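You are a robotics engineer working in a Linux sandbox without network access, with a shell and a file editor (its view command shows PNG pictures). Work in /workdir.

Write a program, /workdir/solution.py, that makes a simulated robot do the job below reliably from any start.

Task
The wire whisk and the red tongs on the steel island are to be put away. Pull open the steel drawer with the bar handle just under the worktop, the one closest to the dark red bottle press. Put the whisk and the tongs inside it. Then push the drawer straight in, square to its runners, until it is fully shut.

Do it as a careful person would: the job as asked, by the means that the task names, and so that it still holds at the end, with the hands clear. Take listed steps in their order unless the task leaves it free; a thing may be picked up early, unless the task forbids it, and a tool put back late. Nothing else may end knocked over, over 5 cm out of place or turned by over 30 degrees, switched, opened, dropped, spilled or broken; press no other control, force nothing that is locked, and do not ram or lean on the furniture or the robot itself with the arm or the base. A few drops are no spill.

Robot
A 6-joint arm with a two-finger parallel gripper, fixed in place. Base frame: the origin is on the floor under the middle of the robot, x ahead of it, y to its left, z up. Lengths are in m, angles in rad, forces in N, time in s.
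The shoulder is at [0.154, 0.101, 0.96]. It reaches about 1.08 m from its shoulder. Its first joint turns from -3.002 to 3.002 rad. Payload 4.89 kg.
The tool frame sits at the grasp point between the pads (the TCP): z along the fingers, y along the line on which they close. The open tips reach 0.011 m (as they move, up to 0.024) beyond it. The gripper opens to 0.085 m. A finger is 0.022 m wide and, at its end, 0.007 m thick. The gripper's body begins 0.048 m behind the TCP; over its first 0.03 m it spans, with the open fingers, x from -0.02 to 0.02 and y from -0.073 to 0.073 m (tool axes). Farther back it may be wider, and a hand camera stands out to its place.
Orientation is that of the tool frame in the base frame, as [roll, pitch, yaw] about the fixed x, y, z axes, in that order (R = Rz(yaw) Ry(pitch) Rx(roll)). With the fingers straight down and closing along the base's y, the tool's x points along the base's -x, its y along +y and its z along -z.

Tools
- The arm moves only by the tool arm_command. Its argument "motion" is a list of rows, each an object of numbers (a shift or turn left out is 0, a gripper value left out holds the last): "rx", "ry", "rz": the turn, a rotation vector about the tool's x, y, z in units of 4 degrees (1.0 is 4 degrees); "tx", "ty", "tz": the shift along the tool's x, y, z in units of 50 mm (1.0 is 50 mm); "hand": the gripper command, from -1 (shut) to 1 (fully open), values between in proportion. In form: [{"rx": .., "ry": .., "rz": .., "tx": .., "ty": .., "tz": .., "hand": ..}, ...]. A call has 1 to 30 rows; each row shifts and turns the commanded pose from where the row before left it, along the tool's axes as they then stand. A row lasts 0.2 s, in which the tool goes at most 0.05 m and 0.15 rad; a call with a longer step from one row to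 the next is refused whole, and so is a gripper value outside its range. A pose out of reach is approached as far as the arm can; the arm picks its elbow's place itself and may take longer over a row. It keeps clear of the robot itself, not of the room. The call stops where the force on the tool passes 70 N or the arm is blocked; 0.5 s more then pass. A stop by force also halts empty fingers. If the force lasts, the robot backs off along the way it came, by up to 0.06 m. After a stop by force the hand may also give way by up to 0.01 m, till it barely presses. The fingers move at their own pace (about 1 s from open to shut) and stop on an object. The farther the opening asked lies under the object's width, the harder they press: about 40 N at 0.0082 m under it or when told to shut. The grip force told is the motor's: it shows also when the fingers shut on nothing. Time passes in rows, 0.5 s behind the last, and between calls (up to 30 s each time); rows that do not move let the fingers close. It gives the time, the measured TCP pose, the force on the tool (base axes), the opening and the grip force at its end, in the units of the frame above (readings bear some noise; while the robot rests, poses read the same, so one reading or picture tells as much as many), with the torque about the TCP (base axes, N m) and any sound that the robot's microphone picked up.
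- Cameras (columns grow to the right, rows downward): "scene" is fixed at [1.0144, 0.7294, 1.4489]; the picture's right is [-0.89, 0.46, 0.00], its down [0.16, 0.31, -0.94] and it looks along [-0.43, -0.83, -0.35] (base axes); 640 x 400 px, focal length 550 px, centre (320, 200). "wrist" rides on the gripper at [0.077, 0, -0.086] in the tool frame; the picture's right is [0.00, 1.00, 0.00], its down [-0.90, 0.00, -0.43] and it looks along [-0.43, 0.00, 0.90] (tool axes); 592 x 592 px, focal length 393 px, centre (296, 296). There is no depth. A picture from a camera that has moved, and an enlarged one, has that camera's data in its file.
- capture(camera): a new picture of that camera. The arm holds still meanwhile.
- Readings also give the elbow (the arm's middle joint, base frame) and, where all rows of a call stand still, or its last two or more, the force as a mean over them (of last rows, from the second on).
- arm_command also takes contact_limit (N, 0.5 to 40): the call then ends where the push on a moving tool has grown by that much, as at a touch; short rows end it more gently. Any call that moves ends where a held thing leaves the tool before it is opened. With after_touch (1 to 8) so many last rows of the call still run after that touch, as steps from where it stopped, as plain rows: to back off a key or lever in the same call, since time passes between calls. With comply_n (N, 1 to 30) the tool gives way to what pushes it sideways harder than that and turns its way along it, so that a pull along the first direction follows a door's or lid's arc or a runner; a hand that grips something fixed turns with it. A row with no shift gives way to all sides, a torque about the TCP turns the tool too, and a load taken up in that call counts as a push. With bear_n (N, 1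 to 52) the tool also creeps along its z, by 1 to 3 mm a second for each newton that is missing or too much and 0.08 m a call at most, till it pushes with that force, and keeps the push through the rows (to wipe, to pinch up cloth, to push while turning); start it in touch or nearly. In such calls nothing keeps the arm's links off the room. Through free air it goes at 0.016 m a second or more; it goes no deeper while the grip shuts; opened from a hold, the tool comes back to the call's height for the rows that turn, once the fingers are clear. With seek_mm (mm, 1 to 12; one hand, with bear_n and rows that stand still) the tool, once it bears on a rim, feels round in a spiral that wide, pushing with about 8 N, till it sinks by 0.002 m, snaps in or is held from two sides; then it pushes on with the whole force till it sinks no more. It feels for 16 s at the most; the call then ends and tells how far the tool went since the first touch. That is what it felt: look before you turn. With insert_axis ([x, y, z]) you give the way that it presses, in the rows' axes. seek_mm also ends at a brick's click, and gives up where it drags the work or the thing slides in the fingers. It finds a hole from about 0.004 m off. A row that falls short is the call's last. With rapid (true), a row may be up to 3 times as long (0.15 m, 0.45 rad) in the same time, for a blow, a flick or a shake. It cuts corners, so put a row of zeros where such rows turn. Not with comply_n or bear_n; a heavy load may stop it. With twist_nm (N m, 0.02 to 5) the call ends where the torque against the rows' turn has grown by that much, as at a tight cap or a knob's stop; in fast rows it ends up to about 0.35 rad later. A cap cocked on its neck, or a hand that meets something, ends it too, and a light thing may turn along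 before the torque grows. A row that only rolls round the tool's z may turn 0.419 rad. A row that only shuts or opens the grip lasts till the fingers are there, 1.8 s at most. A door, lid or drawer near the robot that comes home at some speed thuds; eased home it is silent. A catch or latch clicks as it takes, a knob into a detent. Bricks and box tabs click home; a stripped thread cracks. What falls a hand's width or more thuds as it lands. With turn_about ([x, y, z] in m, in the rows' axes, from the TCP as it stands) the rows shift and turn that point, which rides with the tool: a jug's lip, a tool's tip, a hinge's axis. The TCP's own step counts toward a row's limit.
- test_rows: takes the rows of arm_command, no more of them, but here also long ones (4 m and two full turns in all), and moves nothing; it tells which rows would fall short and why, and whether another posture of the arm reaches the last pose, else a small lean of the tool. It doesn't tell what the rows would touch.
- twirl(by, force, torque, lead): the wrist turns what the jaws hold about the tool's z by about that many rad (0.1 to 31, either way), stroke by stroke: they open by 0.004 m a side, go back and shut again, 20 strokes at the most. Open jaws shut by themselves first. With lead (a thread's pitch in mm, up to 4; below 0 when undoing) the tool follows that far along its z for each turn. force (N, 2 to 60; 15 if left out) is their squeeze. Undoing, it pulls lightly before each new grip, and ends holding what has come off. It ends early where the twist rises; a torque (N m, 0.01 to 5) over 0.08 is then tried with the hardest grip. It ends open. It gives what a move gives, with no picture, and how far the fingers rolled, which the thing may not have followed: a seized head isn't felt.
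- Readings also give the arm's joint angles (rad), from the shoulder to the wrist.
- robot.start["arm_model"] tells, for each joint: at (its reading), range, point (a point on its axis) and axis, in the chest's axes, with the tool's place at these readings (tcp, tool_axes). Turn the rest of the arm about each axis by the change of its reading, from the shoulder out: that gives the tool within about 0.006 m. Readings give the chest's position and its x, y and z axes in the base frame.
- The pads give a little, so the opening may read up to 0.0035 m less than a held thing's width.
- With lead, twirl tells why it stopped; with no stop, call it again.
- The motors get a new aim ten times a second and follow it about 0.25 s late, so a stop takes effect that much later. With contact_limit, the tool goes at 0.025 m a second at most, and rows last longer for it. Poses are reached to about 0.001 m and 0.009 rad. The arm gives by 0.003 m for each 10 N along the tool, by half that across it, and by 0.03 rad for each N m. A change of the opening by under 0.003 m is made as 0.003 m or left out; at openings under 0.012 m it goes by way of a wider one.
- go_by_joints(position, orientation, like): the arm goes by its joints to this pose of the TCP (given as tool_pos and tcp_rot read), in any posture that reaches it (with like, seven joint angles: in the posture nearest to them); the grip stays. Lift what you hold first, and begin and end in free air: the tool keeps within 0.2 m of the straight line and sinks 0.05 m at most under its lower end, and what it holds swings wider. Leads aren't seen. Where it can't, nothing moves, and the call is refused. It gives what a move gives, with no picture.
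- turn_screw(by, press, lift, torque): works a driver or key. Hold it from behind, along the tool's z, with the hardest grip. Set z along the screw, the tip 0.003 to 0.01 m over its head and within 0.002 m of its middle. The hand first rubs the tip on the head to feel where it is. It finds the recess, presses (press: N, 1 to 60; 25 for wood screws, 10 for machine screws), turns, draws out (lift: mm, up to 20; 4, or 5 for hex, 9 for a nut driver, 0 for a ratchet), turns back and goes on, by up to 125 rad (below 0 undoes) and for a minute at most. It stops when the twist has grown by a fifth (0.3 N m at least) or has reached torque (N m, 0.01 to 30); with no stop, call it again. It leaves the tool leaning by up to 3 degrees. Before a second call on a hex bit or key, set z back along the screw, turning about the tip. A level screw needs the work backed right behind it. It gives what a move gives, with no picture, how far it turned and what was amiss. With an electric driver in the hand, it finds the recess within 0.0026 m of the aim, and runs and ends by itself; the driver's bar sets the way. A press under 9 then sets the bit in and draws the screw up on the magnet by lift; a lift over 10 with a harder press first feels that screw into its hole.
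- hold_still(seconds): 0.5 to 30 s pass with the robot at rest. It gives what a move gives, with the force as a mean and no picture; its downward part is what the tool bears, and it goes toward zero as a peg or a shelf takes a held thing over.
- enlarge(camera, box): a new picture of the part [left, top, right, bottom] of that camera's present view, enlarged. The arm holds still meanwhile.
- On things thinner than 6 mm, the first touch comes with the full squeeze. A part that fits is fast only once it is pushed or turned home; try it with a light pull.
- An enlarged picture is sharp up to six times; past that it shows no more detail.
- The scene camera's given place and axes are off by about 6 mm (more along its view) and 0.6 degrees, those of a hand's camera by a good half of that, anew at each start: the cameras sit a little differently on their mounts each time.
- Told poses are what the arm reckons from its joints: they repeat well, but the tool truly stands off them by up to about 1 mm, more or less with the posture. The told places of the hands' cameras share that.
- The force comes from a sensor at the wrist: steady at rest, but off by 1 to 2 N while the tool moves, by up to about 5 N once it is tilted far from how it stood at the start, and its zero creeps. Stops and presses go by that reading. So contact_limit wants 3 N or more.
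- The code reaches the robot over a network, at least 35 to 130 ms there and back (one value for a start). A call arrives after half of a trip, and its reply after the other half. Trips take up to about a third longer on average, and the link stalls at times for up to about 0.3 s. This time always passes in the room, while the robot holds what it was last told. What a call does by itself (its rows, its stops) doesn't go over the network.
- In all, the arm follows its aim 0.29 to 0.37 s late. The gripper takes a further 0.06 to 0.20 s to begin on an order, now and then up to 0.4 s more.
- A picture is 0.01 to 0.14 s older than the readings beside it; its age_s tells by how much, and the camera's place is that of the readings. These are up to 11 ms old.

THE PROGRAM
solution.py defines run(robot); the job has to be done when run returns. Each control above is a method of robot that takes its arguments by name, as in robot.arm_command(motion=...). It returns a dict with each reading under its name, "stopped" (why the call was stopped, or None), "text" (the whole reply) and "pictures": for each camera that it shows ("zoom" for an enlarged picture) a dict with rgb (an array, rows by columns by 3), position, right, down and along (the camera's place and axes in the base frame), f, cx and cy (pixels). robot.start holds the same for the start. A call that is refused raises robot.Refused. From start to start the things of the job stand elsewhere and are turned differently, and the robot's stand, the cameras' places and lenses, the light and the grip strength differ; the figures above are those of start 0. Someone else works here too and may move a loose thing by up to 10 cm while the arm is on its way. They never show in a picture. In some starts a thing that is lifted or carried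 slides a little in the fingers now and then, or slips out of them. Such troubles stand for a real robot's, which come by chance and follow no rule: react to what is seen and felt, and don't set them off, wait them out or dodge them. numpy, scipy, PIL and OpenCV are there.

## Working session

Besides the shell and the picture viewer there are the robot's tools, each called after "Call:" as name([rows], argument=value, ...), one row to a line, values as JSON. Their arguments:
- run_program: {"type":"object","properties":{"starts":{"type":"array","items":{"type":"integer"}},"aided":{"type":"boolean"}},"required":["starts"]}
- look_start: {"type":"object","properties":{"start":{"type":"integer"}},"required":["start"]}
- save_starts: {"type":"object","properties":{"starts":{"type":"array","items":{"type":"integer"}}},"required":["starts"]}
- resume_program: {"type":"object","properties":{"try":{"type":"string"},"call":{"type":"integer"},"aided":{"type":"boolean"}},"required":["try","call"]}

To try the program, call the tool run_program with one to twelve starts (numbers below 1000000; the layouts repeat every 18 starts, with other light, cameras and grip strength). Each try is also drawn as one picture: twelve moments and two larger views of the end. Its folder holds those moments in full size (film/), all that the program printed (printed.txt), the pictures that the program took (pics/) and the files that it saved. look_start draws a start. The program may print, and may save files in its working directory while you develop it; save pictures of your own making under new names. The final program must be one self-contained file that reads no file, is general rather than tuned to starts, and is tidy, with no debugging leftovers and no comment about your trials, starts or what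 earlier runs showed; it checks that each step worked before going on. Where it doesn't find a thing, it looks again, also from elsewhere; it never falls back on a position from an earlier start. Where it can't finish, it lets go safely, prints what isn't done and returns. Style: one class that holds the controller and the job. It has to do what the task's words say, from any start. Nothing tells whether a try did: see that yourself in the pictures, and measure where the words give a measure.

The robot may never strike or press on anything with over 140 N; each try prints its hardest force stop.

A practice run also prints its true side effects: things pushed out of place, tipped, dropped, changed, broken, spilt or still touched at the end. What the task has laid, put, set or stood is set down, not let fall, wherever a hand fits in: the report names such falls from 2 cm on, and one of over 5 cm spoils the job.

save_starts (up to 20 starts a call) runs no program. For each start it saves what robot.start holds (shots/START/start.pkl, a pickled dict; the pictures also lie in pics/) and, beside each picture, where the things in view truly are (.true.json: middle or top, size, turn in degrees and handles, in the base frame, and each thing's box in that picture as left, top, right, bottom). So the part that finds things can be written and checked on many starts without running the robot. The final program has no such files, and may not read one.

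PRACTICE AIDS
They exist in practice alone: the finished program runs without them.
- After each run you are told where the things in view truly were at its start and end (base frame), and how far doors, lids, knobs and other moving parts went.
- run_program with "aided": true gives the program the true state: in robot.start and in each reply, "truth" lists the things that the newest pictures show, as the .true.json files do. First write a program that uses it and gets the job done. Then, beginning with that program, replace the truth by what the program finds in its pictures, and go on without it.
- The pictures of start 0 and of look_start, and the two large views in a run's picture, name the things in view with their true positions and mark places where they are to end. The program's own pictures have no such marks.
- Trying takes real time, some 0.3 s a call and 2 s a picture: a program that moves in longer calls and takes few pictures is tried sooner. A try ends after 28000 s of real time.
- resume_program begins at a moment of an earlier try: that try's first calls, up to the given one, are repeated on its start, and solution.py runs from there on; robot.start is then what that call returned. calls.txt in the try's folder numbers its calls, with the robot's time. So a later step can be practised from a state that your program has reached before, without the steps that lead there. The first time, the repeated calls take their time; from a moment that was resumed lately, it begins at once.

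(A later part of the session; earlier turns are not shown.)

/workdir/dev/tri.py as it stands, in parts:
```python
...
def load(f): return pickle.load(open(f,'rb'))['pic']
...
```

View /workdir/pics/t.png

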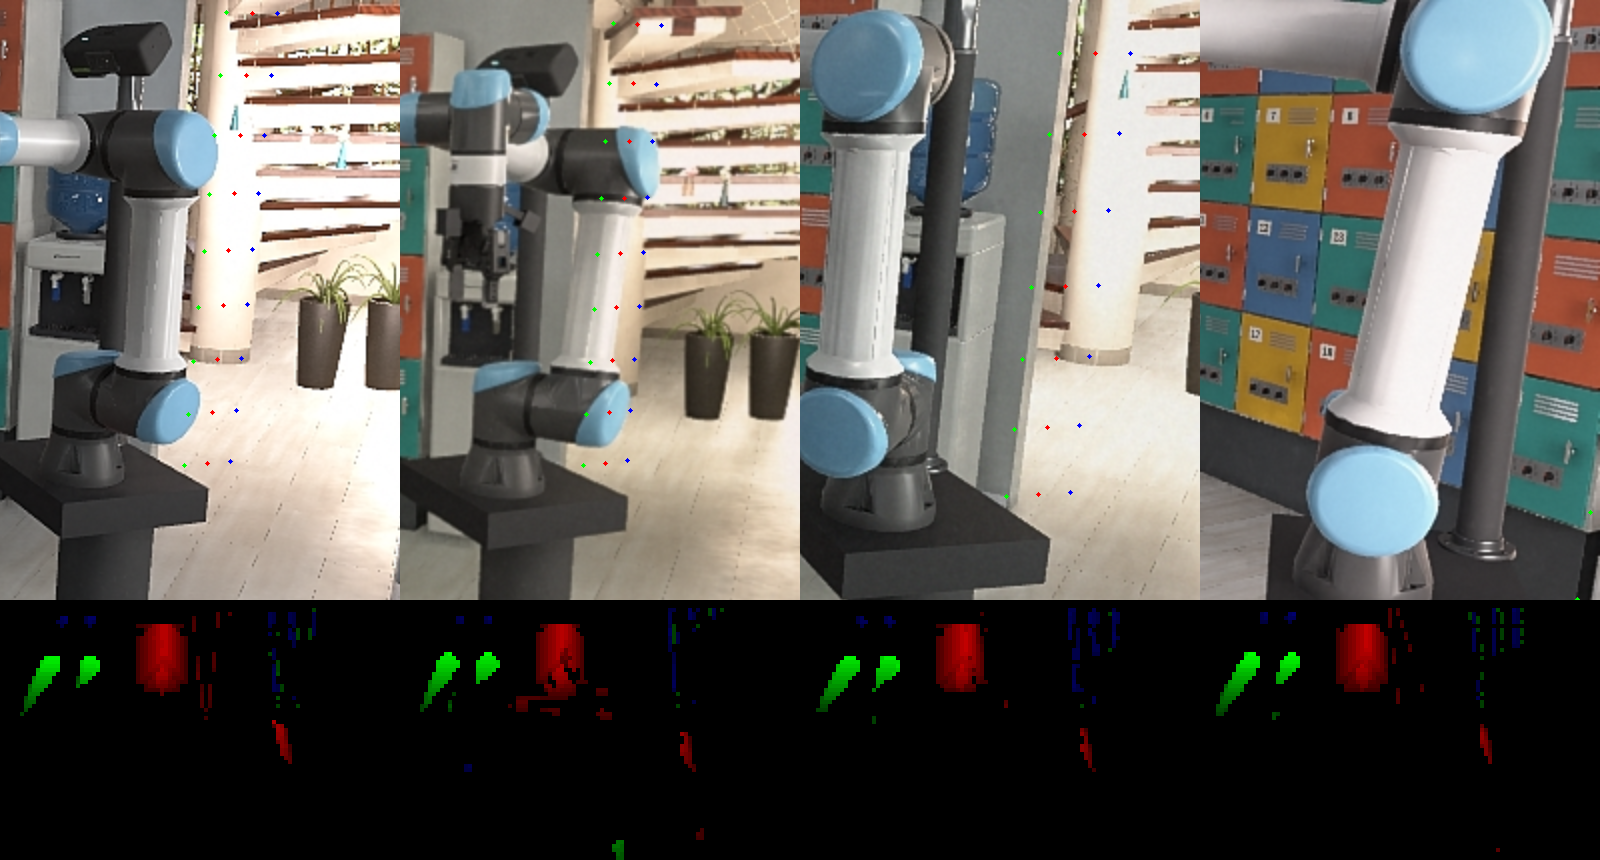

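```bash
cd /workdir && ls -la . dev && cat dev/vis.py
```

```text
.:
total 32
drwxr-xr-x  7 agent agent 4096 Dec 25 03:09 .
drwxr-xr-x 22 root  root  4096 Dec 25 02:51 ..
drwxr-xr-x  2 agent agent 4096 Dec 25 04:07 dev
drwxr-xr-x  2 agent agent 4096 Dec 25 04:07 pics
drwxr-xr-x 25 agent agent 4096 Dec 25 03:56 runs
drwxr-xr-x 40 agent agent 4096 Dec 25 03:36 shots
-rw-r--r--  1 agent agent 3750 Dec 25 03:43 solution.py
drwxr-xr-x  3 agent agent 4096 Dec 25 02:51 start0

dev:
total 80
drwxr-xr-x 2 agent agent 4096 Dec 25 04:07 .
drwxr-xr-x 7 agent agent 4096 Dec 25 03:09 ..
-rw-r--r-- 1 agent agent 2566 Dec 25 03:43 base.py
-rw-r--r-- 1 agent agent  484 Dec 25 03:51 data.py
-rw-r--r-- 1 agent agent  950 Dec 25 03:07 e1.py
-rw-r--r-- 1 agent agent 1375 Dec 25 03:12 e2.py
-rw-r--r-- 1 agent agent  476 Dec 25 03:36 e3.py
-rw-r--r-- 1 agent agent 1184 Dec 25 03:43 e4.py
-rw-r--r-- 1 agent agent 1760 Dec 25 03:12 kin.py
-rw-r--r-- 1 agent agent 3541 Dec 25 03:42 plan0.py
-rw-r--r-- 1 agent agent  679 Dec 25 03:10 sheet.py
-rw-r--r-- 1 agent agent  461 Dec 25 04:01 t1.py
-rw-r--r-- 1 agent agent  956 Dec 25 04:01 t2.py
-rw-r--r-- 1 agent agent 2542 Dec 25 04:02 t3.py
-rw-r--r-- 1 agent agent 1905 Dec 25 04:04 t4.py
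-rw-r--r-- 1 agent agent 1481 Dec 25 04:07 t5.py
-rw-r--r-- 1 agent agent  993 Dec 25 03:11 tri.py
-rw-r--r-- 1 agent agent 8755 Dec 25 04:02 vis.py
import itertools
from types import SimpleNamespace
import cv2
import numpy as np
from scipy import ndimage
from scipy.spatial.transform import Rotation

UP = np.array([0.0, 0.0, 1.0])
def unit(v):
    return v / np.linalg.norm(v, axis=-1, keepdims=True)
def ramp(x, low, high):
    return np.clip((x - low) / (high - low), 0.0, 1.0)
def grid(*axes):
    return np.stack(np.meshgrid(*axes, indexing="ij"), -1).reshape(-1, len(axes))
def line(a, b, count):
    return np.linspace(np.array(a, float), np.array(b, float), count)
def yawed(yaw):
    return Rotation.from_rotvec(np.multiply.outer(yaw, UP)).as_matrix()
def placed(points, poses):
    poses = np.asarray(poses, float)
    return points @ np.swapaxes(yawed(poses[..., 3]), -1, -2) + poses[..., None, :3]
def template(*parts):
    return (np.vstack([p for p, _ in parts]), np.concatenate([np.full(len(p), w / len(p)) for p, w in parts]))
def mirrored(points):
    return np.vstack([points, points * [1, -1, 1]])

def make_view(picture, opening=None):
    rgb = cv2.GaussianBlur(picture["rgb"].astype(np.float32), (0, 0), 0.7)
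    top, low = rgb.max(2), rgb.min(2)
    grey = rgb[(top < 235) & (low > 40) & (top - low < 0.25 * top)]
    cast = np.median(grey / grey.mean(1, keepdims=True), 0)
    light = np.log(rgb.mean(2) + 25)
    edge = np.hypot(cv2.Sobel(light, -1, 1, 0), cv2.Sobel(light, -1, 0, 1)) / 8
    burnt = ramp(top, 225, 250)
    r, g, b = np.moveaxis(rgb / cast, 2, 0)
    red = (r - g) / (r + g + 20) * (1 - burnt * ramp(low, 150, 200))
    warm = (g - b) / (g + b + 20) * (1 - burnt * ramp(low, 150, 200))
    green = (2 * g - r - b) / (2 * g + r + b + 40)
    not_orange = 1 - ramp(warm, 0.07, 0.14)
    thin_red = cv2.morphologyEx(red, cv2.MORPH_TOPHAT, np.ones((21, 21), np.uint8))
    coloured = np.maximum(ramp(np.abs(red), 0.1, 0.2), ramp(warm, 0.12, 0.22))
    view = SimpleNamespace(
        eye=np.array(picture["position"], float), f=picture["f"],
        axes=np.array([picture["right"], picture["down"], picture["along"]]),
        centre=np.array([picture["cx"], picture["cy"]]) - 0.5,
        edge=edge, rgb=rgb,
        maps=dict(
            maroon=ramp(red, 0.05, 0.16) * not_orange,
            scarlet=ramp(thin_red, 0.04, 0.25) * ramp(red, 0.2, 0.4) * not_orange,
            steel=ramp(edge, 0.015, 0.07) * (1 - cv2.dilate(coloured, np.ones((7, 7), np.uint8))),
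            green=ramp(green, 0.025, 0.07) * (1 - ramp(warm, 0.2, 0.3)),
            yellow=ramp(warm, 0.15, 0.3),
            coloured=coloured))
    view.seen = np.ones(edge.shape, np.float32)
    if opening is not None:
        gap = int(view.f * opening / 2 / 0.125) - 8
        middle = int(view.centre[0])
        view.seen[335:, :] = 0
        view.seen[335:530, middle - gap:middle + gap] = 1
    return view

def project(view, points):
    local = (points - view.eye) @ view.axes.T
    return view.centre + view.f * local[..., :2] / np.maximum(local[..., 2:], 1e-3)
def lookup(image, pixels):
    return ndimage.map_coordinates(image, [pixels[..., 1], pixels[..., 0]], order=1)
def read(views, feature, points):
    total, seen = 0.0, 0.0
    for view in views:
        pixels = project(view, points)
        total = total + lookup(view.maps[feature] * view.seen, pixels)
        seen = seen + lookup(view.seen, pixels)
    return total / np.maximum(seen, 1.0), seen
def climb(score, start, steps, rounds=6):
    best, steps = np.array(start, float), np.array(steps, float)
    moves = grid(*[[0.0, -1.0, 1.0] if step else [0.0] for step in steps])
    for _ in range(rounds):
        for _ in range(6):
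            values = score(best + moves * steps)
            best = best + moves[values.argmax()] * steps
            if values.argmax() == 0:
                break
        steps /= 1.7
    return best, values.max()
def refine(views, feature, model, pose, steps):
    points, weights = model
    return climb(lambda poses: read(views, feature, placed(points, poses))[0] @ weights, pose, steps)
def search(views, feature, model, centre, reach, inside=None, cell=0.0025):
    points, weights = model
    height = np.average(points[:, 2], weights=np.abs(weights))
    span = np.arange(-reach, reach, cell)
    plane = grid(span, span, [0.0]).reshape(len(span), len(span), 3) + centre
    image = read(views, feature, plane + height * UP)[0].astype(np.float32)
    if inside is not None:
        image *= inside(plane)
    image = cv2.GaussianBlur(image, (0, 0), 0.8)
    half = int(np.linalg.norm(points[:, :2], axis=1).max() / cell) + 2
    found = []
    for yaw in np.radians(np.arange(0, 360, 3)):
        kernel = np.zeros((2 * half + 1, 2 * half + 1), np.float32)
        cells = np.rint(points @ yawed(yaw).T / cell).astype(int) + half
        np.add.at(kernel, (cells[:, 0], cells[:, 1]), weights)
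        match = cv2.filter2D(image, -1, kernel, borderType=cv2.BORDER_CONSTANT)
        at = np.unravel_index(match.argmax(), match.shape)
        found.append((match[at], np.r_[plane[at], yaw]))
    found.sort(key=lambda f: -f[0])
    search.found=found
    fits = [refine(views, feature, model, pose, [0.003, 0.003, 0, 0.02]) for _, pose in found[:3]]
    return max(fits, key=lambda f: f[1])

def outline(hx,hy,z,n=14):
    return np.vstack([mirrored(line((-hx,hy,z),(hx,hy,z),n)),line((hx,-hy,z),(hx,hy,z),n),line((-hx,-hy,z),(-hx,hy,z),n)])
# press: origin under the plate's middle, y toward the island's front
BOLTS=grid([-0.055,0.055],[-0.072,0.072],[0.011])
PLATE=template((grid(np.linspace(-0.04,0.04,5),np.linspace(-0.06,0.06,7),[0.008]),0.4),
   (outline(0.067,0.082,0.006),0.6),(outline(0.074,0.089,0.006),-0.4),(outline(0.085,0.1,0.006),-0.3),
   ((BOLTS[:,None]+grid([-0.004,0.004],[-0.004,0.004],[0])).reshape(-1,3),-0.3))
def whisk_model():
    x=np.array([0.0,0.03,0.06,0.09,0.115,0.135,0.15,0.16,0.165]); r=np.array([0.005,0.009,0.016,0.024,0.027,0.025,0.019,0.01,0.0])
    s=np.linspace(0.0,0.163,40); R=np.interp(s,x,r); z=lambda s:0.016+0.1*s
    rim=mirrored(np.c_[s,R,z(s)]); core=np.vstack([np.c_[s,R*k,z(s)] for k in (-0.7,-0.35,0,0.35,0.7)])
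    halo=np.vstack([mirrored(np.c_[s,R+d,z(s)]) for d in (0.006,0.012)]+[line((0.173,-0.015,0.03),(0.173,0.015,0.03),8)])
    side=lambda y:mirrored(line((-0.11,y,0.011),(-0.008,y,0.015),26))
    return template((rim,0.25),(core,0.25),(halo,-0.5),(side(0.0095),0.3),(side(0.005),0.1),(side(0.017),-0.3),(side(0.023),-0.1),
       (line((-0.116,-0.008,0.011),(-0.116,0.008,0.011),5),0.04),(line((-0.135,-0.012,0.011),(-0.135,0.012,0.011),7),-0.04))
WHISK=whisk_model()
def tongs_model(spread=0.115):
    s=np.r_[np.linspace(0.02,0.163,30),np.linspace(0.212,0.26,10)]
    arm=lambda s,d:mirrored(np.c_[s,0.005+spread*s+d,np.full(len(s),0.015)])
    hinge=grid([-0.016,-0.006,0.006],[-0.005,0.005],[0.02])
    return template((arm(s,0),0.9),(hinge,0.1),(arm(s,0.014),-0.4),(arm(s[12:],-0.014),-0.3),(arm(np.linspace(0.175,0.2,6),0),-0.1),(arm(np.linspace(0.28,0.3,6),0),-0.1))
TONGS=tongs_model()
def bar_model():
    def u(half,out,z=0): return np.vstack([line((-half,out,z),(half,out,z),30),line((-half,out,z),(-half,-0.036,z),8),line((half,out,z),(half,-0.036,z),8)])
    ring=np.vstack([u(0.072,0,z) for z in (-0.004,0,0.004)]+[u(0.068,-0.004),u(0.076,0.004)])
    return template((ring,1),(np.vstack([u(0.088,0.012,-0.012),u(0.056,-0.018,0.012)]),-0.6),(grid([-0.11,-0.095,0.095,0.11],[-0.04,-0.02,0],[0]),-0.4))
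BAR=bar_model()
def pad_outline(w):
    y=w/2; face=[(0.011,-0.0265),(0.011,0.011),(-0.011,0.011),(-0.011,-0.0265)]
    return mirrored(np.vstack([line((0.011,y,-0.0265),(0.011,y,0.009),20),line((-0.011,y,-0.0265),(-0.011,y,0.006),20),line((0.011,y,-0.0265),(0.011,y+0.007,-0.0265),6)]))
def locate_column(view,top=0.9):
    feet=grid(np.arange(-0.3,1.3,0.008),np.arange(-1.2,1.2,0.008),[top]); feet=feet[np.hypot(feet[:,0],feet[:,1])<1.3]
    def mean(pts): return read([view],'maroon',feet[:,None]+pts)[0].mean(1)
    post=np.outer([0.02,0.04,0.06,0.08,0.15,0.17,0.19,0.21,0.23],UP); side=view.axes[0]*0.04
    sc=mean(post)-mean(np.vstack([post+side,post-side]))+0.3*mean(np.array([side,-side])+0.008*UP)-0.3*mean(np.outer([-0.06,-0.08],UP))
    return feet[sc.argmax()],sc.max()
def pad_outline(w):
    y=w/2
    return mirrored(np.vstack([line((0.011,y+0.0013,-0.0265),(0.011,y+0.0013,0.008),16),line((0.011,y+0.007,-0.0265),(0.011,y+0.007,-0.004),10),
       line((-0.011,y,-0.0265),(-0.011,y,0.006),20),line((0.011,y+0.0013,-0.0265),(0.011,y+0.007,-0.0265),6)]))
def mount(V,r):
    e=np.minimum(np.min([v.edge for v in V],0),0.05)/0.05; e=cv2.GaussianBlur(e,(0,0),1.0)
    pts=pad_outline(r['w'])
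    sc=lambda off: lookup(e,project(V[-1],(pts-off[:,None])@r['R'].T+r['p'])).mean(1)
    s=np.arange(-0.012,0.0121,0.0008); G=grid(s,s,1.3*s)
    return climb(sc,G[sc(G).argmax()],[0.0005]*3)
```

```bash
cd /workdir && cat dev/base.py && echo ------- && cat dev/e4.py && echo ------- && cat dev/plan0.py && echo ------ && cat dev/t3.py && echo ----- && cat dev/data.py
```

```text
import numpy as np, pickle
from scipy.spatial.transform import Rotation as Rot
UP=np.array([0,0,1.])
def unit(v): 
    v=np.asarray(v,float); return v/np.linalg.norm(v)
class Base:
    def __init__(s,robot):
        s.robot=robot; s.last=robot.start; s.hand=1.0; s.log=[]
    @property
    def p(s): return np.array(s.last['tool_pos'])
    @property
    def R(s): return Rot.from_euler('xyz',s.last['tcp_rot']).as_matrix()
    def rows(s,p,R,step=0.04,turn=0.12,p0=None,R0=None):
        p0=s.p if p0 is None else p0; R0=s.R if R0 is None else R0
        rv=Rot.from_matrix(R0.T@R).as_rotvec()
        n=max(1,int(np.ceil(max(np.linalg.norm(p-p0)/step,np.linalg.norm(rv)/turn))))
        out=[]
        for i in range(n):
            Ri=R0@Rot.from_rotvec(rv*i/n).as_matrix()
            t=Ri.T@(p-p0)/n/0.05; r=np.degrees(rv/n)/4
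            out.append(dict(tx=t[0],ty=t[1],tz=t[2],rx=r[0],ry=r[1],rz=r[2]))
        return [{k:float(v) for k,v in r.items()} for r in out]
    def move(s,p,R=None,step=0.04,turn=0.12,hand=None,**kw):
        R=s.R if R is None else R
        rows=s.rows(np.asarray(p,float),R,step,turn)
        if hand is not None: rows[0]['hand']=hand
        for i in range(0,len(rows),30):
            s.last=s.robot.arm_command(motion=rows[i:i+30],**kw)
            if s.last['stopped']: break
        if s.last['stopped'] or np.linalg.norm(s.p-p)>0.004: print('move',np.round(p,4),'->',s.last['tool_pos'],'rot err',round(np.linalg.norm(Rot.from_matrix(s.R.T@R).as_rotvec()),4),s.last['stopped'],s.last['force'],s.last['joint angles'])
        return s.last
    def grip(s,w):
        s.last=s.robot.arm_command(motion=[dict(hand=float(np.clip(2*w/0.085-1,-1,1)))])
        print('grip',w,s.last['gripper_width'],s.last['grasp_force'],s.last['force'],s.last['stopped'])
    def shot(s,name,cam='wrist',box=None):
        r=s.robot.capture(camera=cam) if box is None else s.robot.enlarge(camera=cam,box=box)
        pic=r['pictures'][cam if box is None else 'zoom']
        pickle.dump(dict(pic=pic,truth=r.get('truth'),p=s.p,R=s.R,w=s.last['gripper_width']),open(name+'.pkl','wb'))
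        return pic
    def cam_pose(s,eye,target,right):
        """tool pose that puts the wrist camera at eye looking at target"""
        along=unit(np.asarray(target)-eye); right=unit(right-along*(right@along)); down=np.cross(along,right)
        C=np.column_stack([right,down,along])
        Ct=np.column_stack([[0,1,0],[-0.9026,0,-0.4305],[-0.4305,0,0.9026]])
        R=Rot.from_matrix(C@Ct.T).as_matrix()
        return eye-R@np.array([0.077,0,-0.086]),R
-------
def run(robot):
    b=Base(robot)
    tr=robot.start['truth']
    pickle.dump(robot.start,open('start.pkl','wb'))
    d=[t for t in tr if 'drawer' in t['name']][0]
    H=np.array(d['handles'][0]); n=unit(d['axis']); u=np.cross(n,UP)
    P=lambda a,o,z: np.array([*(H+a*u+o*n)[:2],z])
    b.move(np.r_[b.p[:2],1.25])
    foot=P(-0.15,-0.245,0.9); e=unit(np.r_[foot[:2]-[0.06,0],0])
    b.move(*b.cam_pose(foot-0.38*e+0.48*UP,foot,np.cross(UP,e))); b.shot('w0')
    b.move(*b.cam_pose(P(-0.2,0.03,1.30),P(-0.2,-0.27,0.9),u)); b.shot('w1')
    b.move(*b.cam_pose(P(0.03,0.03,1.28),P(0.0,-0.27,0.9),u)); b.shot('w2')
    b.move(*b.cam_pose(P(0.0,0.36,1.02),P(-0.03,0,0.74),u)); b.shot('h1')
    th=np.radians(42); z=-UP*np.cos(th)-n*np.sin(th); x=-u; R=np.column_stack([x,np.cross(z,x),z])
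    b.move(H-0.13*z,R); b.shot('h2')
    b.move(H-0.05*z,R,hand=-0.2)
    b.move(H-0.003*z,R,step=0.02,contact_limit=8)
    b.grip(0)
    b.move(b.p+0.305*n,step=0.02,comply_n=8)
    b.grip(0.034)
    b.move(b.p-0.1*z)
    b.move(b.p+0.1*UP,hand=1)
    b.move(*b.cam_pose(P(0.0,0.19,1.15),P(0.0,0.0,0.7),u)); b.shot('d1')
    b.move(*b.cam_pose(P(-0.1,0.13,1.15),P(0.07,0.12,0.7),n)); b.shot('d2')
-------
import numpy as np,pickle,json,itertools,sys
from scipy.spatial.transform import Rotation as Rot
UP=np.array([0,0,1.])
def unit(v): return v/np.linalg.norm(v,axis=-1,keepdims=True)
def dot(a,b): return (a*b).sum(-1)
def posture(p,R,base):
    x,z=R[...,0],R[...,2]
    w2=p-0.242*z; d=w2-base
    q1=np.arctan2(d[:,1],d[:,0])-np.arcsin(0.134/np.hypot(d[:,0],d[:,1]))
    e=np.stack([np.cos(q1),np.sin(q1),0*q1],-1); L=np.cross(UP,e)
    a=unit(np.cross(z,L)); w1=w2-0.1*a
    rho,h=dot(w1-base,e),w1[:,2]-base[2]
    c=(rho**2+h**2-0.425**2-0.392**2)/(2*0.425*0.392); q3=np.arccos(np.clip(c,-1,1))
    q2=np.arctan2(rho,h)-np.arctan2(0.392*np.sin(q3),0.425+0.392*np.cos(q3))
    q=np.stack([q1,q2,q3,q2+q3+np.arctan2(a[:,2],dot(a,e)),np.arccos(dot(z,L)),np.arctan2(dot(np.cross(x,a),z),-dot(x,a))],-1)
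    el=base+0.425*(e*np.sin(q2)[:,None]+UP*np.cos(q2)[:,None])+0.007*L
    f=w1-0.127*L
    pts=[el+(f-el)*t for t in np.linspace(0,1,14)]+[f+L*t for t in np.linspace(-0.02,0.127,6)]+[w1+a*t for t in(-0.01,0.035,0.07,0.11)]+[p-z*t for t in np.linspace(0.105,0.262,7)]
    return q,np.stack(pts,1),np.full(len(pts),0.04)
def hand(w):
    S=[(0.083,0,-0.095,0.022),(0.055,0,-0.11,0.012),(-0.045,0,-0.11,0.02)]
    for s in(-1,1): S+=[(0,s*(0.045+0.1*w),-0.07,0.021),(0,s*(w/2+0.018),-0.035,0.016),(0,s*(w/2+0.003),-0.005,0.011)]
    return np.array(S)
def capdist(P,a,b,r):
    a,b=np.array(a),np.array(b);t=np.clip((P-a)@(b-a)/((b-a)@(b-a)),0,1)
    return np.linalg.norm(P-a-t[...,None]*(b-a),axis=-1)-r
OBS=[((-.15,-.245,.9),(-.15,-.245,1.13),.02),((-.15,-.245,1.135),(-.15,-.245,1.16),.03),((-.15,-.245,1.15),(-.15,-.31,1.46),.014),((-.15,-.24,1.23),(-.15,-.26,1.23),.02),
 ((-.33,-.21,.9),(-.33,-.21,1.02),.029),((-.33,-.21,.9),(-.33,-.21,1.108),.014),((-.43,-.21,.9),(-.43,-.21,1.02),.029),((-.43,-.21,.9),(-.43,-.21,1.108),.014),
 ((-.35,-.48,.9),(-.35,-.48,.91),.06),((-.35,-.48,.9),(-.35,-.48,1.02),.01),((-.05,-.564,.9),(-.05,-.564,1.03),.065),((.178,-.42,.9),(.178,-.42,.94),.05)]
if __name__=='__main__':
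  for s in map(int,sys.argv[1:]):
    T={t['name']:t for t in json.load(open(f'../shots/{s}/pics/000_scene.true.json'))['things']}
    dr=T['crown cap drawer'];H=np.array(dr['handles'][0]);H[2]=0;n=unit(np.array(dr['axis']));u=np.cross(n,UP);F=np.array([u,n,UP])
    base=F@(np.array([0.06,0,0.96])-H)
    t=T['tongs'];yaw=np.radians(t['yaw']);ax=F@[np.cos(yaw),np.sin(yaw),0];c=F@(np.array(t['centre'])-H)
    side=np.cross(UP,ax);piv=c-0.125*ax-0.018*side; ax=Rot.from_rotvec([0,0,-0.12]).apply(ax);piv=c-0.125*ax-0.014*side*0;piv=c-0.127*np.array(F@[np.cos(yaw),np.sin(yaw),0])-0.008*side
    C=np.array(list(itertools.product(np.arange(0.02,0.24,0.01),np.radians(np.arange(-45,46,5)),np.radians(np.arange(-25,26,5)),(0,1))))
    R0=np.column_stack([ax,np.cross(-UP,ax),-UP])
    R=R0@Rot.from_euler('XYZ',np.c_[C[:,2],C[:,1],C[:,3]*np.pi]).as_matrix()
    p=piv+C[:,:1]*ax;p[:,2]=0.915;p=p-0.012*R[...,2]
    q,P,r=posture(p,R,base);h=hand(0.05)
    P=np.concatenate([P,p[:,None]+np.einsum('nij,kj->nki',R,h[:,:3])],1);r=np.r_[r,h[:,3]]
    D=np.stack([capdist(P,*o)-r for o in OBS],-1);cl=D.min((1,2));cl[q[:,2]<0.2]=-1;cl[abs(q[:,5])>3]=-1
    print('start',s,'pivot',piv.round(3),ax.round(2))
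    for mr in (0,10,15,25):
      m=np.where(abs(C[:,2])<=np.radians(mr)+1e-6,np.minimum(cl,0.04)-0.05*abs(C[:,0]-0.12)-0.003*abs(C[:,1]),-9)
      for i in np.argsort(-m)[:2]: print('  ',mr,C[i,0].round(2),np.degrees(C[i,1:3]).round(),C[i,3],'clear',cl[i].round(3),np.unravel_index(D[i].argmin(),D[i].shape),q[i].round(2))
------
from vis import *; from data import *
import time,sys
np.set_printoptions(linewidth=200,suppress=True)
wrap=lambda a:(a+180)%360-180
E={k:[] for k in('press','bar','whisk','tongs')}
for d in runs():
    H,u,n,T=frame(d);F=np.array([u,n,UP]);y0=np.arctan2(u[1],u[0])
    Rr={k:get(d,k) for k in('w0','w1','w2','h1','h2')}
    V={k:make_view(r['pic'],0.085) for k,r in Rr.items()}
    o,v=mount([V[k] for k in('w0','w1','w2')],Rr['w2'])
    if 'nocal' not in sys.argv:
        for k in V: V[k].eye+=Rr[k]['R']@o
    t=time.time()
    foot,_=locate_column(make_view(get(d,'start')['pictures']['scene']))
    p,s0=search([V['w0']],'maroon',PLATE,foot,0.35)
    if (yawed(p[3])[:,1]@p[:3])>0: p[3]+=np.pi
    p,s1=refine([V['w0'],V['w1'],V['w2']],'maroon',PLATE,p,[0.003,0.003,0.003,0.02])
    def err(p,c,y): return np.r_[F@(p[:3]-c)*1000,wrap(np.degrees(p[3]-y))]
    E['press'].append(err(p,np.r_[(H-0.15*u-0.195*n)[:2],0.9],y0))
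    G=placed(grid(np.arange(-0.35,0.35,0.006),np.arange(0.15,0.25,0.02),np.arange(-0.25,-0.05,0.005)),p)
    G=np.c_[G,np.full(len(G),p[3])]
    sc=read([V['h1']],'steel',placed(BAR[0],G))[0]@BAR[1]
    b=G[sc.argmax()]
    # two views: slide along the first view's line of sight
    G=b+np.c_[np.outer(np.arange(-0.08,0.08,0.003),unit(b[:3]-V['h1'].eye)),np.zeros(54)]
    vs=[V['h1'],V['h2']]
    b=G[(read(vs,'steel',placed(BAR[0],G))[0]@BAR[1]).argmax()]
    b,s2=refine(vs,'steel',BAR,b,[0.002,0.002,0.002,0])
    E['bar'].append(err(b,H,y0))
    c=placed(np.array([[0.1,-0.03,0]]),p)[0]
    ins=lambda P:((P-p[:3])@yawed(p[3])[:,1])<0.16
    vs=[V['w1'],V['w2']]
    w,s3=search(vs,'steel',WHISK,c,0.42,ins); alt=max(s for s,q in search.found if np.linalg.norm(q[:2]-w[:2])>0.04 or abs(wrap(np.degrees(q[3]-w[3])))>40); b3=search.found[0][0]
    y=np.radians(T['whisk']['yaw']);E['whisk'].append(err(w,np.r_[T['whisk']['centre'][:2],0.9]+yawed(y)@[-0.023,0,0],y))
    g,s4=search(vs,'scarlet',TONGS,c,0.42,ins); alt2=max(s for s,q in search.found if np.linalg.norm(q[:2]-g[:2])>0.1 or abs(wrap(np.degrees(q[3]-g[3])))>40)
    y=np.radians(T['tongs']['yaw']);E['tongs'].append(err(g,np.r_[T['tongs']['centre'][:2],0.9]+yawed(y)@[-0.126,-0.016,0],y))
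    print(d[-7:],f'cal {v:.2f} press {s0:.2f} {s1:.2f}',E['press'][-1].round(1),f'bar {sc.max():.2f} {s2:.2f}',E['bar'][-1][:3].round(1),f'wh {s3:.2f} ({b3:.2f} {alt:.2f})',E['whisk'][-1][[0,1,3]].round(1),f'to {s4:.2f} ({alt2:.2f})',E['tongs'][-1][[0,1,3]].round(1))
for k in E: print(k,np.mean(E[k],0).round(1),np.std(E[k],0).round(1))
print(time.time()-t)
-----
import pickle,glob,numpy as np,json
UP=np.array([0,0,1.])
def runs(pats=('006','007')):
    out=[d for p in pats for d in glob.glob(f'/workdir/runs/{p}_start*')]
    return sorted(out,key=lambda d:int(d.split('start')[1]))
def get(d,n): return pickle.load(open(f'{d}/{n}.pkl','rb'))
def frame(d):
    T={t['name']:t for t in get(d,'start')['truth']}
    dr=T['crown cap drawer'];H=np.array(dr['handles'][0]);n=np.array(dr['axis']);n/=np.linalg.norm(n)
    return H,np.cross(n,UP),n,T
```

```bash
cd /workdir && ls runs runs/007_start* | head -80; cat runs/007_start9/printed.txt 2>/dev/null; cat runs/006_start9/printed.txt 2>/dev/null; cat dev/kin.py; python3 -c "
import pickle
s=pickle.load(open('shots/0/start.pkl','rb'))
for k,v in s.items():
    if k!='pictures': print(k,':',v)
"; nproc
```

```text
runs:
002_start0
003_start0
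005_start7
005_start9
006_start0
006_start1
006_start10
006_start11
006_start2
006_start3
006_start4
006_start5
006_start6
006_start7
006_start8
006_start9
007_start12
007_start13
007_start14
007_start15
007_start16
007_start17
007_start27

runs/007_start12:
calls.txt
d1.pkl
d2.pkl
film
film.png
h1.pkl
h2.pkl
pics
printed.txt
solution.py
start.pkl
w0.pkl
w1.pkl
w2.pkl

runs/007_start13:
calls.txt
d1.pkl
d2.pkl
film
film.png
h1.pkl
h2.pkl
pics
printed.txt
solution.py
start.pkl
w0.pkl
w1.pkl
w2.pkl

runs/007_start14:
calls.txt
d1.pkl
d2.pkl
film
film.png
h1.pkl
h2.pkl
pics
printed.txt
solution.py
start.pkl
w0.pkl
w1.pkl
w2.pkl

runs/007_start15:
calls.txt
d1.pkl
d2.pkl
film
film.png
h1.pkl
grip 0 0.0117 36.2 [0.3, -1.6, 1.9] None
grip 0.034 0.0341 0.0 [-0.5, 0.1, -0.7] None
import numpy as np
from scipy.spatial.transform import Rotation as Rot
def spin(axis,a):
    K=np.array([[0,-axis[2],axis[1]],[axis[2],0,-axis[0]],[-axis[1],axis[0],0]])
    return np.eye(3)+np.sin(a)*K+(1-np.cos(a))*K@K
class Arm:
    def __init__(s,start):
        m=start['arm_model']; C=np.array(start['chest axes']).T; o=np.array(start['chest position'])
        s.use=[i for i,a in enumerate(m['axis']) if np.linalg.norm(a)>0.5]
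        s.at=np.array(m['at'])[s.use]; s.rng=np.array(m['range'])[s.use]
        s.pt=np.array(m['point'])[s.use]@C.T+o; s.ax=np.array(m['axis'])[s.use]@C.T
        s.ax/=np.linalg.norm(s.ax,axis=1)[:,None]
        s.tcp=C@np.array(m['tcp'])+o; s.R0=Rot.from_matrix(C@np.array(m['tool_axes']).T).as_matrix()
    def fk(s,q):
        R=np.eye(3);t=np.zeros(3);P=[];A=[]
        for i in range(6):
            p=R@s.pt[i]+t;a=R@s.ax[i];P.append(p);A.append(a)
            S=spin(a,q[i]-s.at[i]);R=S@R;t=S@(t-p)+p
        return R@s.tcp+t,R@s.R0,np.array(P),np.array(A)
    def ik(s,p,R,q):
        q=q.copy()
        for _ in range(40):
            pc,Rc,P,A=s.fk(q)
            e=np.r_[p-pc,Rot.from_matrix(R@Rc.T).as_rotvec()]
            if np.linalg.norm(e)<1e-3: return q
            J=np.vstack([np.cross(A,pc-P).T,A.T])
            d=np.linalg.solve(J.T@J+1e-4*np.eye(6),J.T@e)
            q=np.clip(q+d*min(1,0.5/np.abs(d).max()),s.rng[:,0]+0.05,s.rng[:,1]-0.05)
        return None
    def caps(s,q):
        p,R,P,A=s.fk(q); L=A[1]; x,y,z=R.T
        return [(P[1],P[2]+0.131*L,0.055),(P[2]+0.16*L,P[2],0.062),(P[2],P[3],0.042),(P[3]-0.02*L,P[4],0.043),(P[4]-0.02*A[4],P[4]+0.1*A[4],0.043),(p-0.262*z,p-0.11*z,0.043),
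                (p-0.07*z-0.045*y,p-0.07*z+0.045*y,0.028),(p-0.1*z+0.085*x,p-0.11*z+0.03*x,0.025)]
stopped : None
text : time: 0.0
tool_pos: [0.5094, -0.2329, 1.2272]
tcp_rot: [3.141, 0.0, 3.141]
force: [0.0, 0.0, 0.0]
ft_torque: [0.0, 0.0, 0.0]
gripper_width: 0.0853
grasp_force: 0.0
joint angles: [-0.747, 0.012, 0.0, 1.34, 1.354, 1.571, -0.747]
elbow: [0.0689, 0.001, 1.3851]
chest position: [0.0, 0.0001, 0.96]
chest axes: [[1.0, 0.0004, 0.0], [-0.0004, 1.0, 0.0], [0.0, 0.0, 1.0]]
time : 0.0
tool_pos : [0.5094, -0.2329, 1.2272]
tcp_rot : [3.141, 0.0, 3.141]
force : [0.0, 0.0, 0.0]
ft_torque : [0.0, 0.0, 0.0]
gripper_width : 0.0853
grasp_force : 0.0
joint angles : [-0.747, 0.012, 0.0, 1.34, 1.354, 1.571, -0.747]
elbow : [0.0689, 0.001, 1.3851]
chest position : [0.0, 0.0001, 0.96]
chest axes : [[1.0, 0.0004, 0.0], [-0.0004, 1.0, 0.0], [0.0, 0.0, 1.0]]
arm_model : {'at': [-0.74665, 0.01309, 0.0, 1.34076, 1.35385, 1.57045, -0.74648], 'range': [[-2.96706, 2.96706], [-1.65806, 1.95477], [0.0, 0.0], [0.03491, 2.86234], [-1.15192, 4.76475], [-2.96706, 2.96706], [-3.05433, 3.05433]], 'point': [[0.06, 0.0, 0.0], [0.1537, 0.1013, 0.0], [0.1537, 0.1013, 0.0], [0.0688, 0.0014, 0.425], [0.3498, -0.2586, 0.5094], [0.436, -0.1654, 0.5094], [0.5095, -0.2333, 0.4094]], 'axis': [[0.0, 0.0, 1.0], [0.6792, 0.734, 0.0], [0.0, 0.0, 0.0], [0.6792, 0.734, 0.0], [-0.6792, -0.734, 0.0], [-0.734, 0.6792, 0.0], [0.0003, 0.0003, -1.0]], 'slides': [False, False, False, False, False, False, False], 'tcp': [0.5095, -0.2332, 0.2673], 'tool_axes': [[-1.0, 0.0001, -0.0003], [0.0001, 1.0, 0.0003], [0.0003, 0.0003, -1.0]]}
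2
```

View /workdir/start0/pics/000_scene.png

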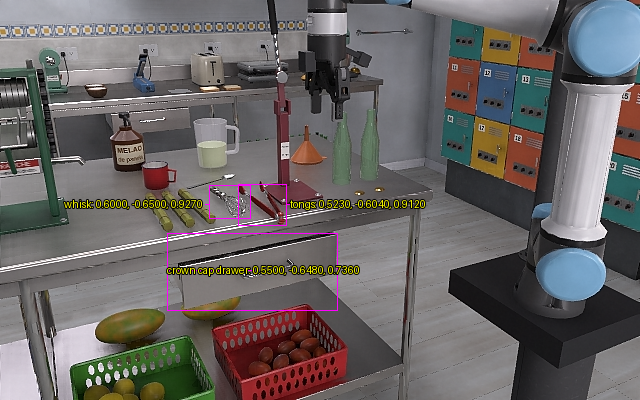

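```bash
cd /workdir && cat dev/sheet.py && ls runs/006_start9/pics && python3 dev/sheet.py pics/s1.png 3 500 runs/006_start9/pics/*wrist.png
```

```text
import sys,cv2,numpy as np
def sheet(files,out,cols=3,size=None):
    ims=[cv2.imread(f) if isinstance(f,str) else f for f in files]
    if size: ims=[cv2.resize(i,(size,int(i.shape[0]*size/i.shape[1])),interpolation=cv2.INTER_AREA) for i in ims]
    h=max(i.shape[0] for i in ims); w=max(i.shape[1] for i in ims)
    rows=(len(ims)+cols-1)//cols
    S=np.zeros((rows*h,cols*w,3),np.uint8)
    for k,i in enumerate(ims):
        if i.ndim==2: i=cv2.cvtColor(i,cv2.COLOR_GRAY2BGR)
        S[k//cols*h:k//cols*h+i.shape[0],k%cols*w:k%cols*w+i.shape[1]]=i
    cv2.imwrite(out,S)
if __name__=='__main__':
    sheet(sys.argv[4:],sys.argv[1],int(sys.argv[2]),int(sys.argv[3]) or None)
000_scene.json
000_scene.png
000_wrist.json
000_wrist.png
004_wrist.json
004_wrist.png
006_wrist.json
006_wrist.png
008_wrist.json
008_wrist.png
011_wrist.json
011_wrist.png
013_wrist.json
013_wrist.png
025_wrist.json
025_wrist.png
027_wrist.json
027_wrist.png
```

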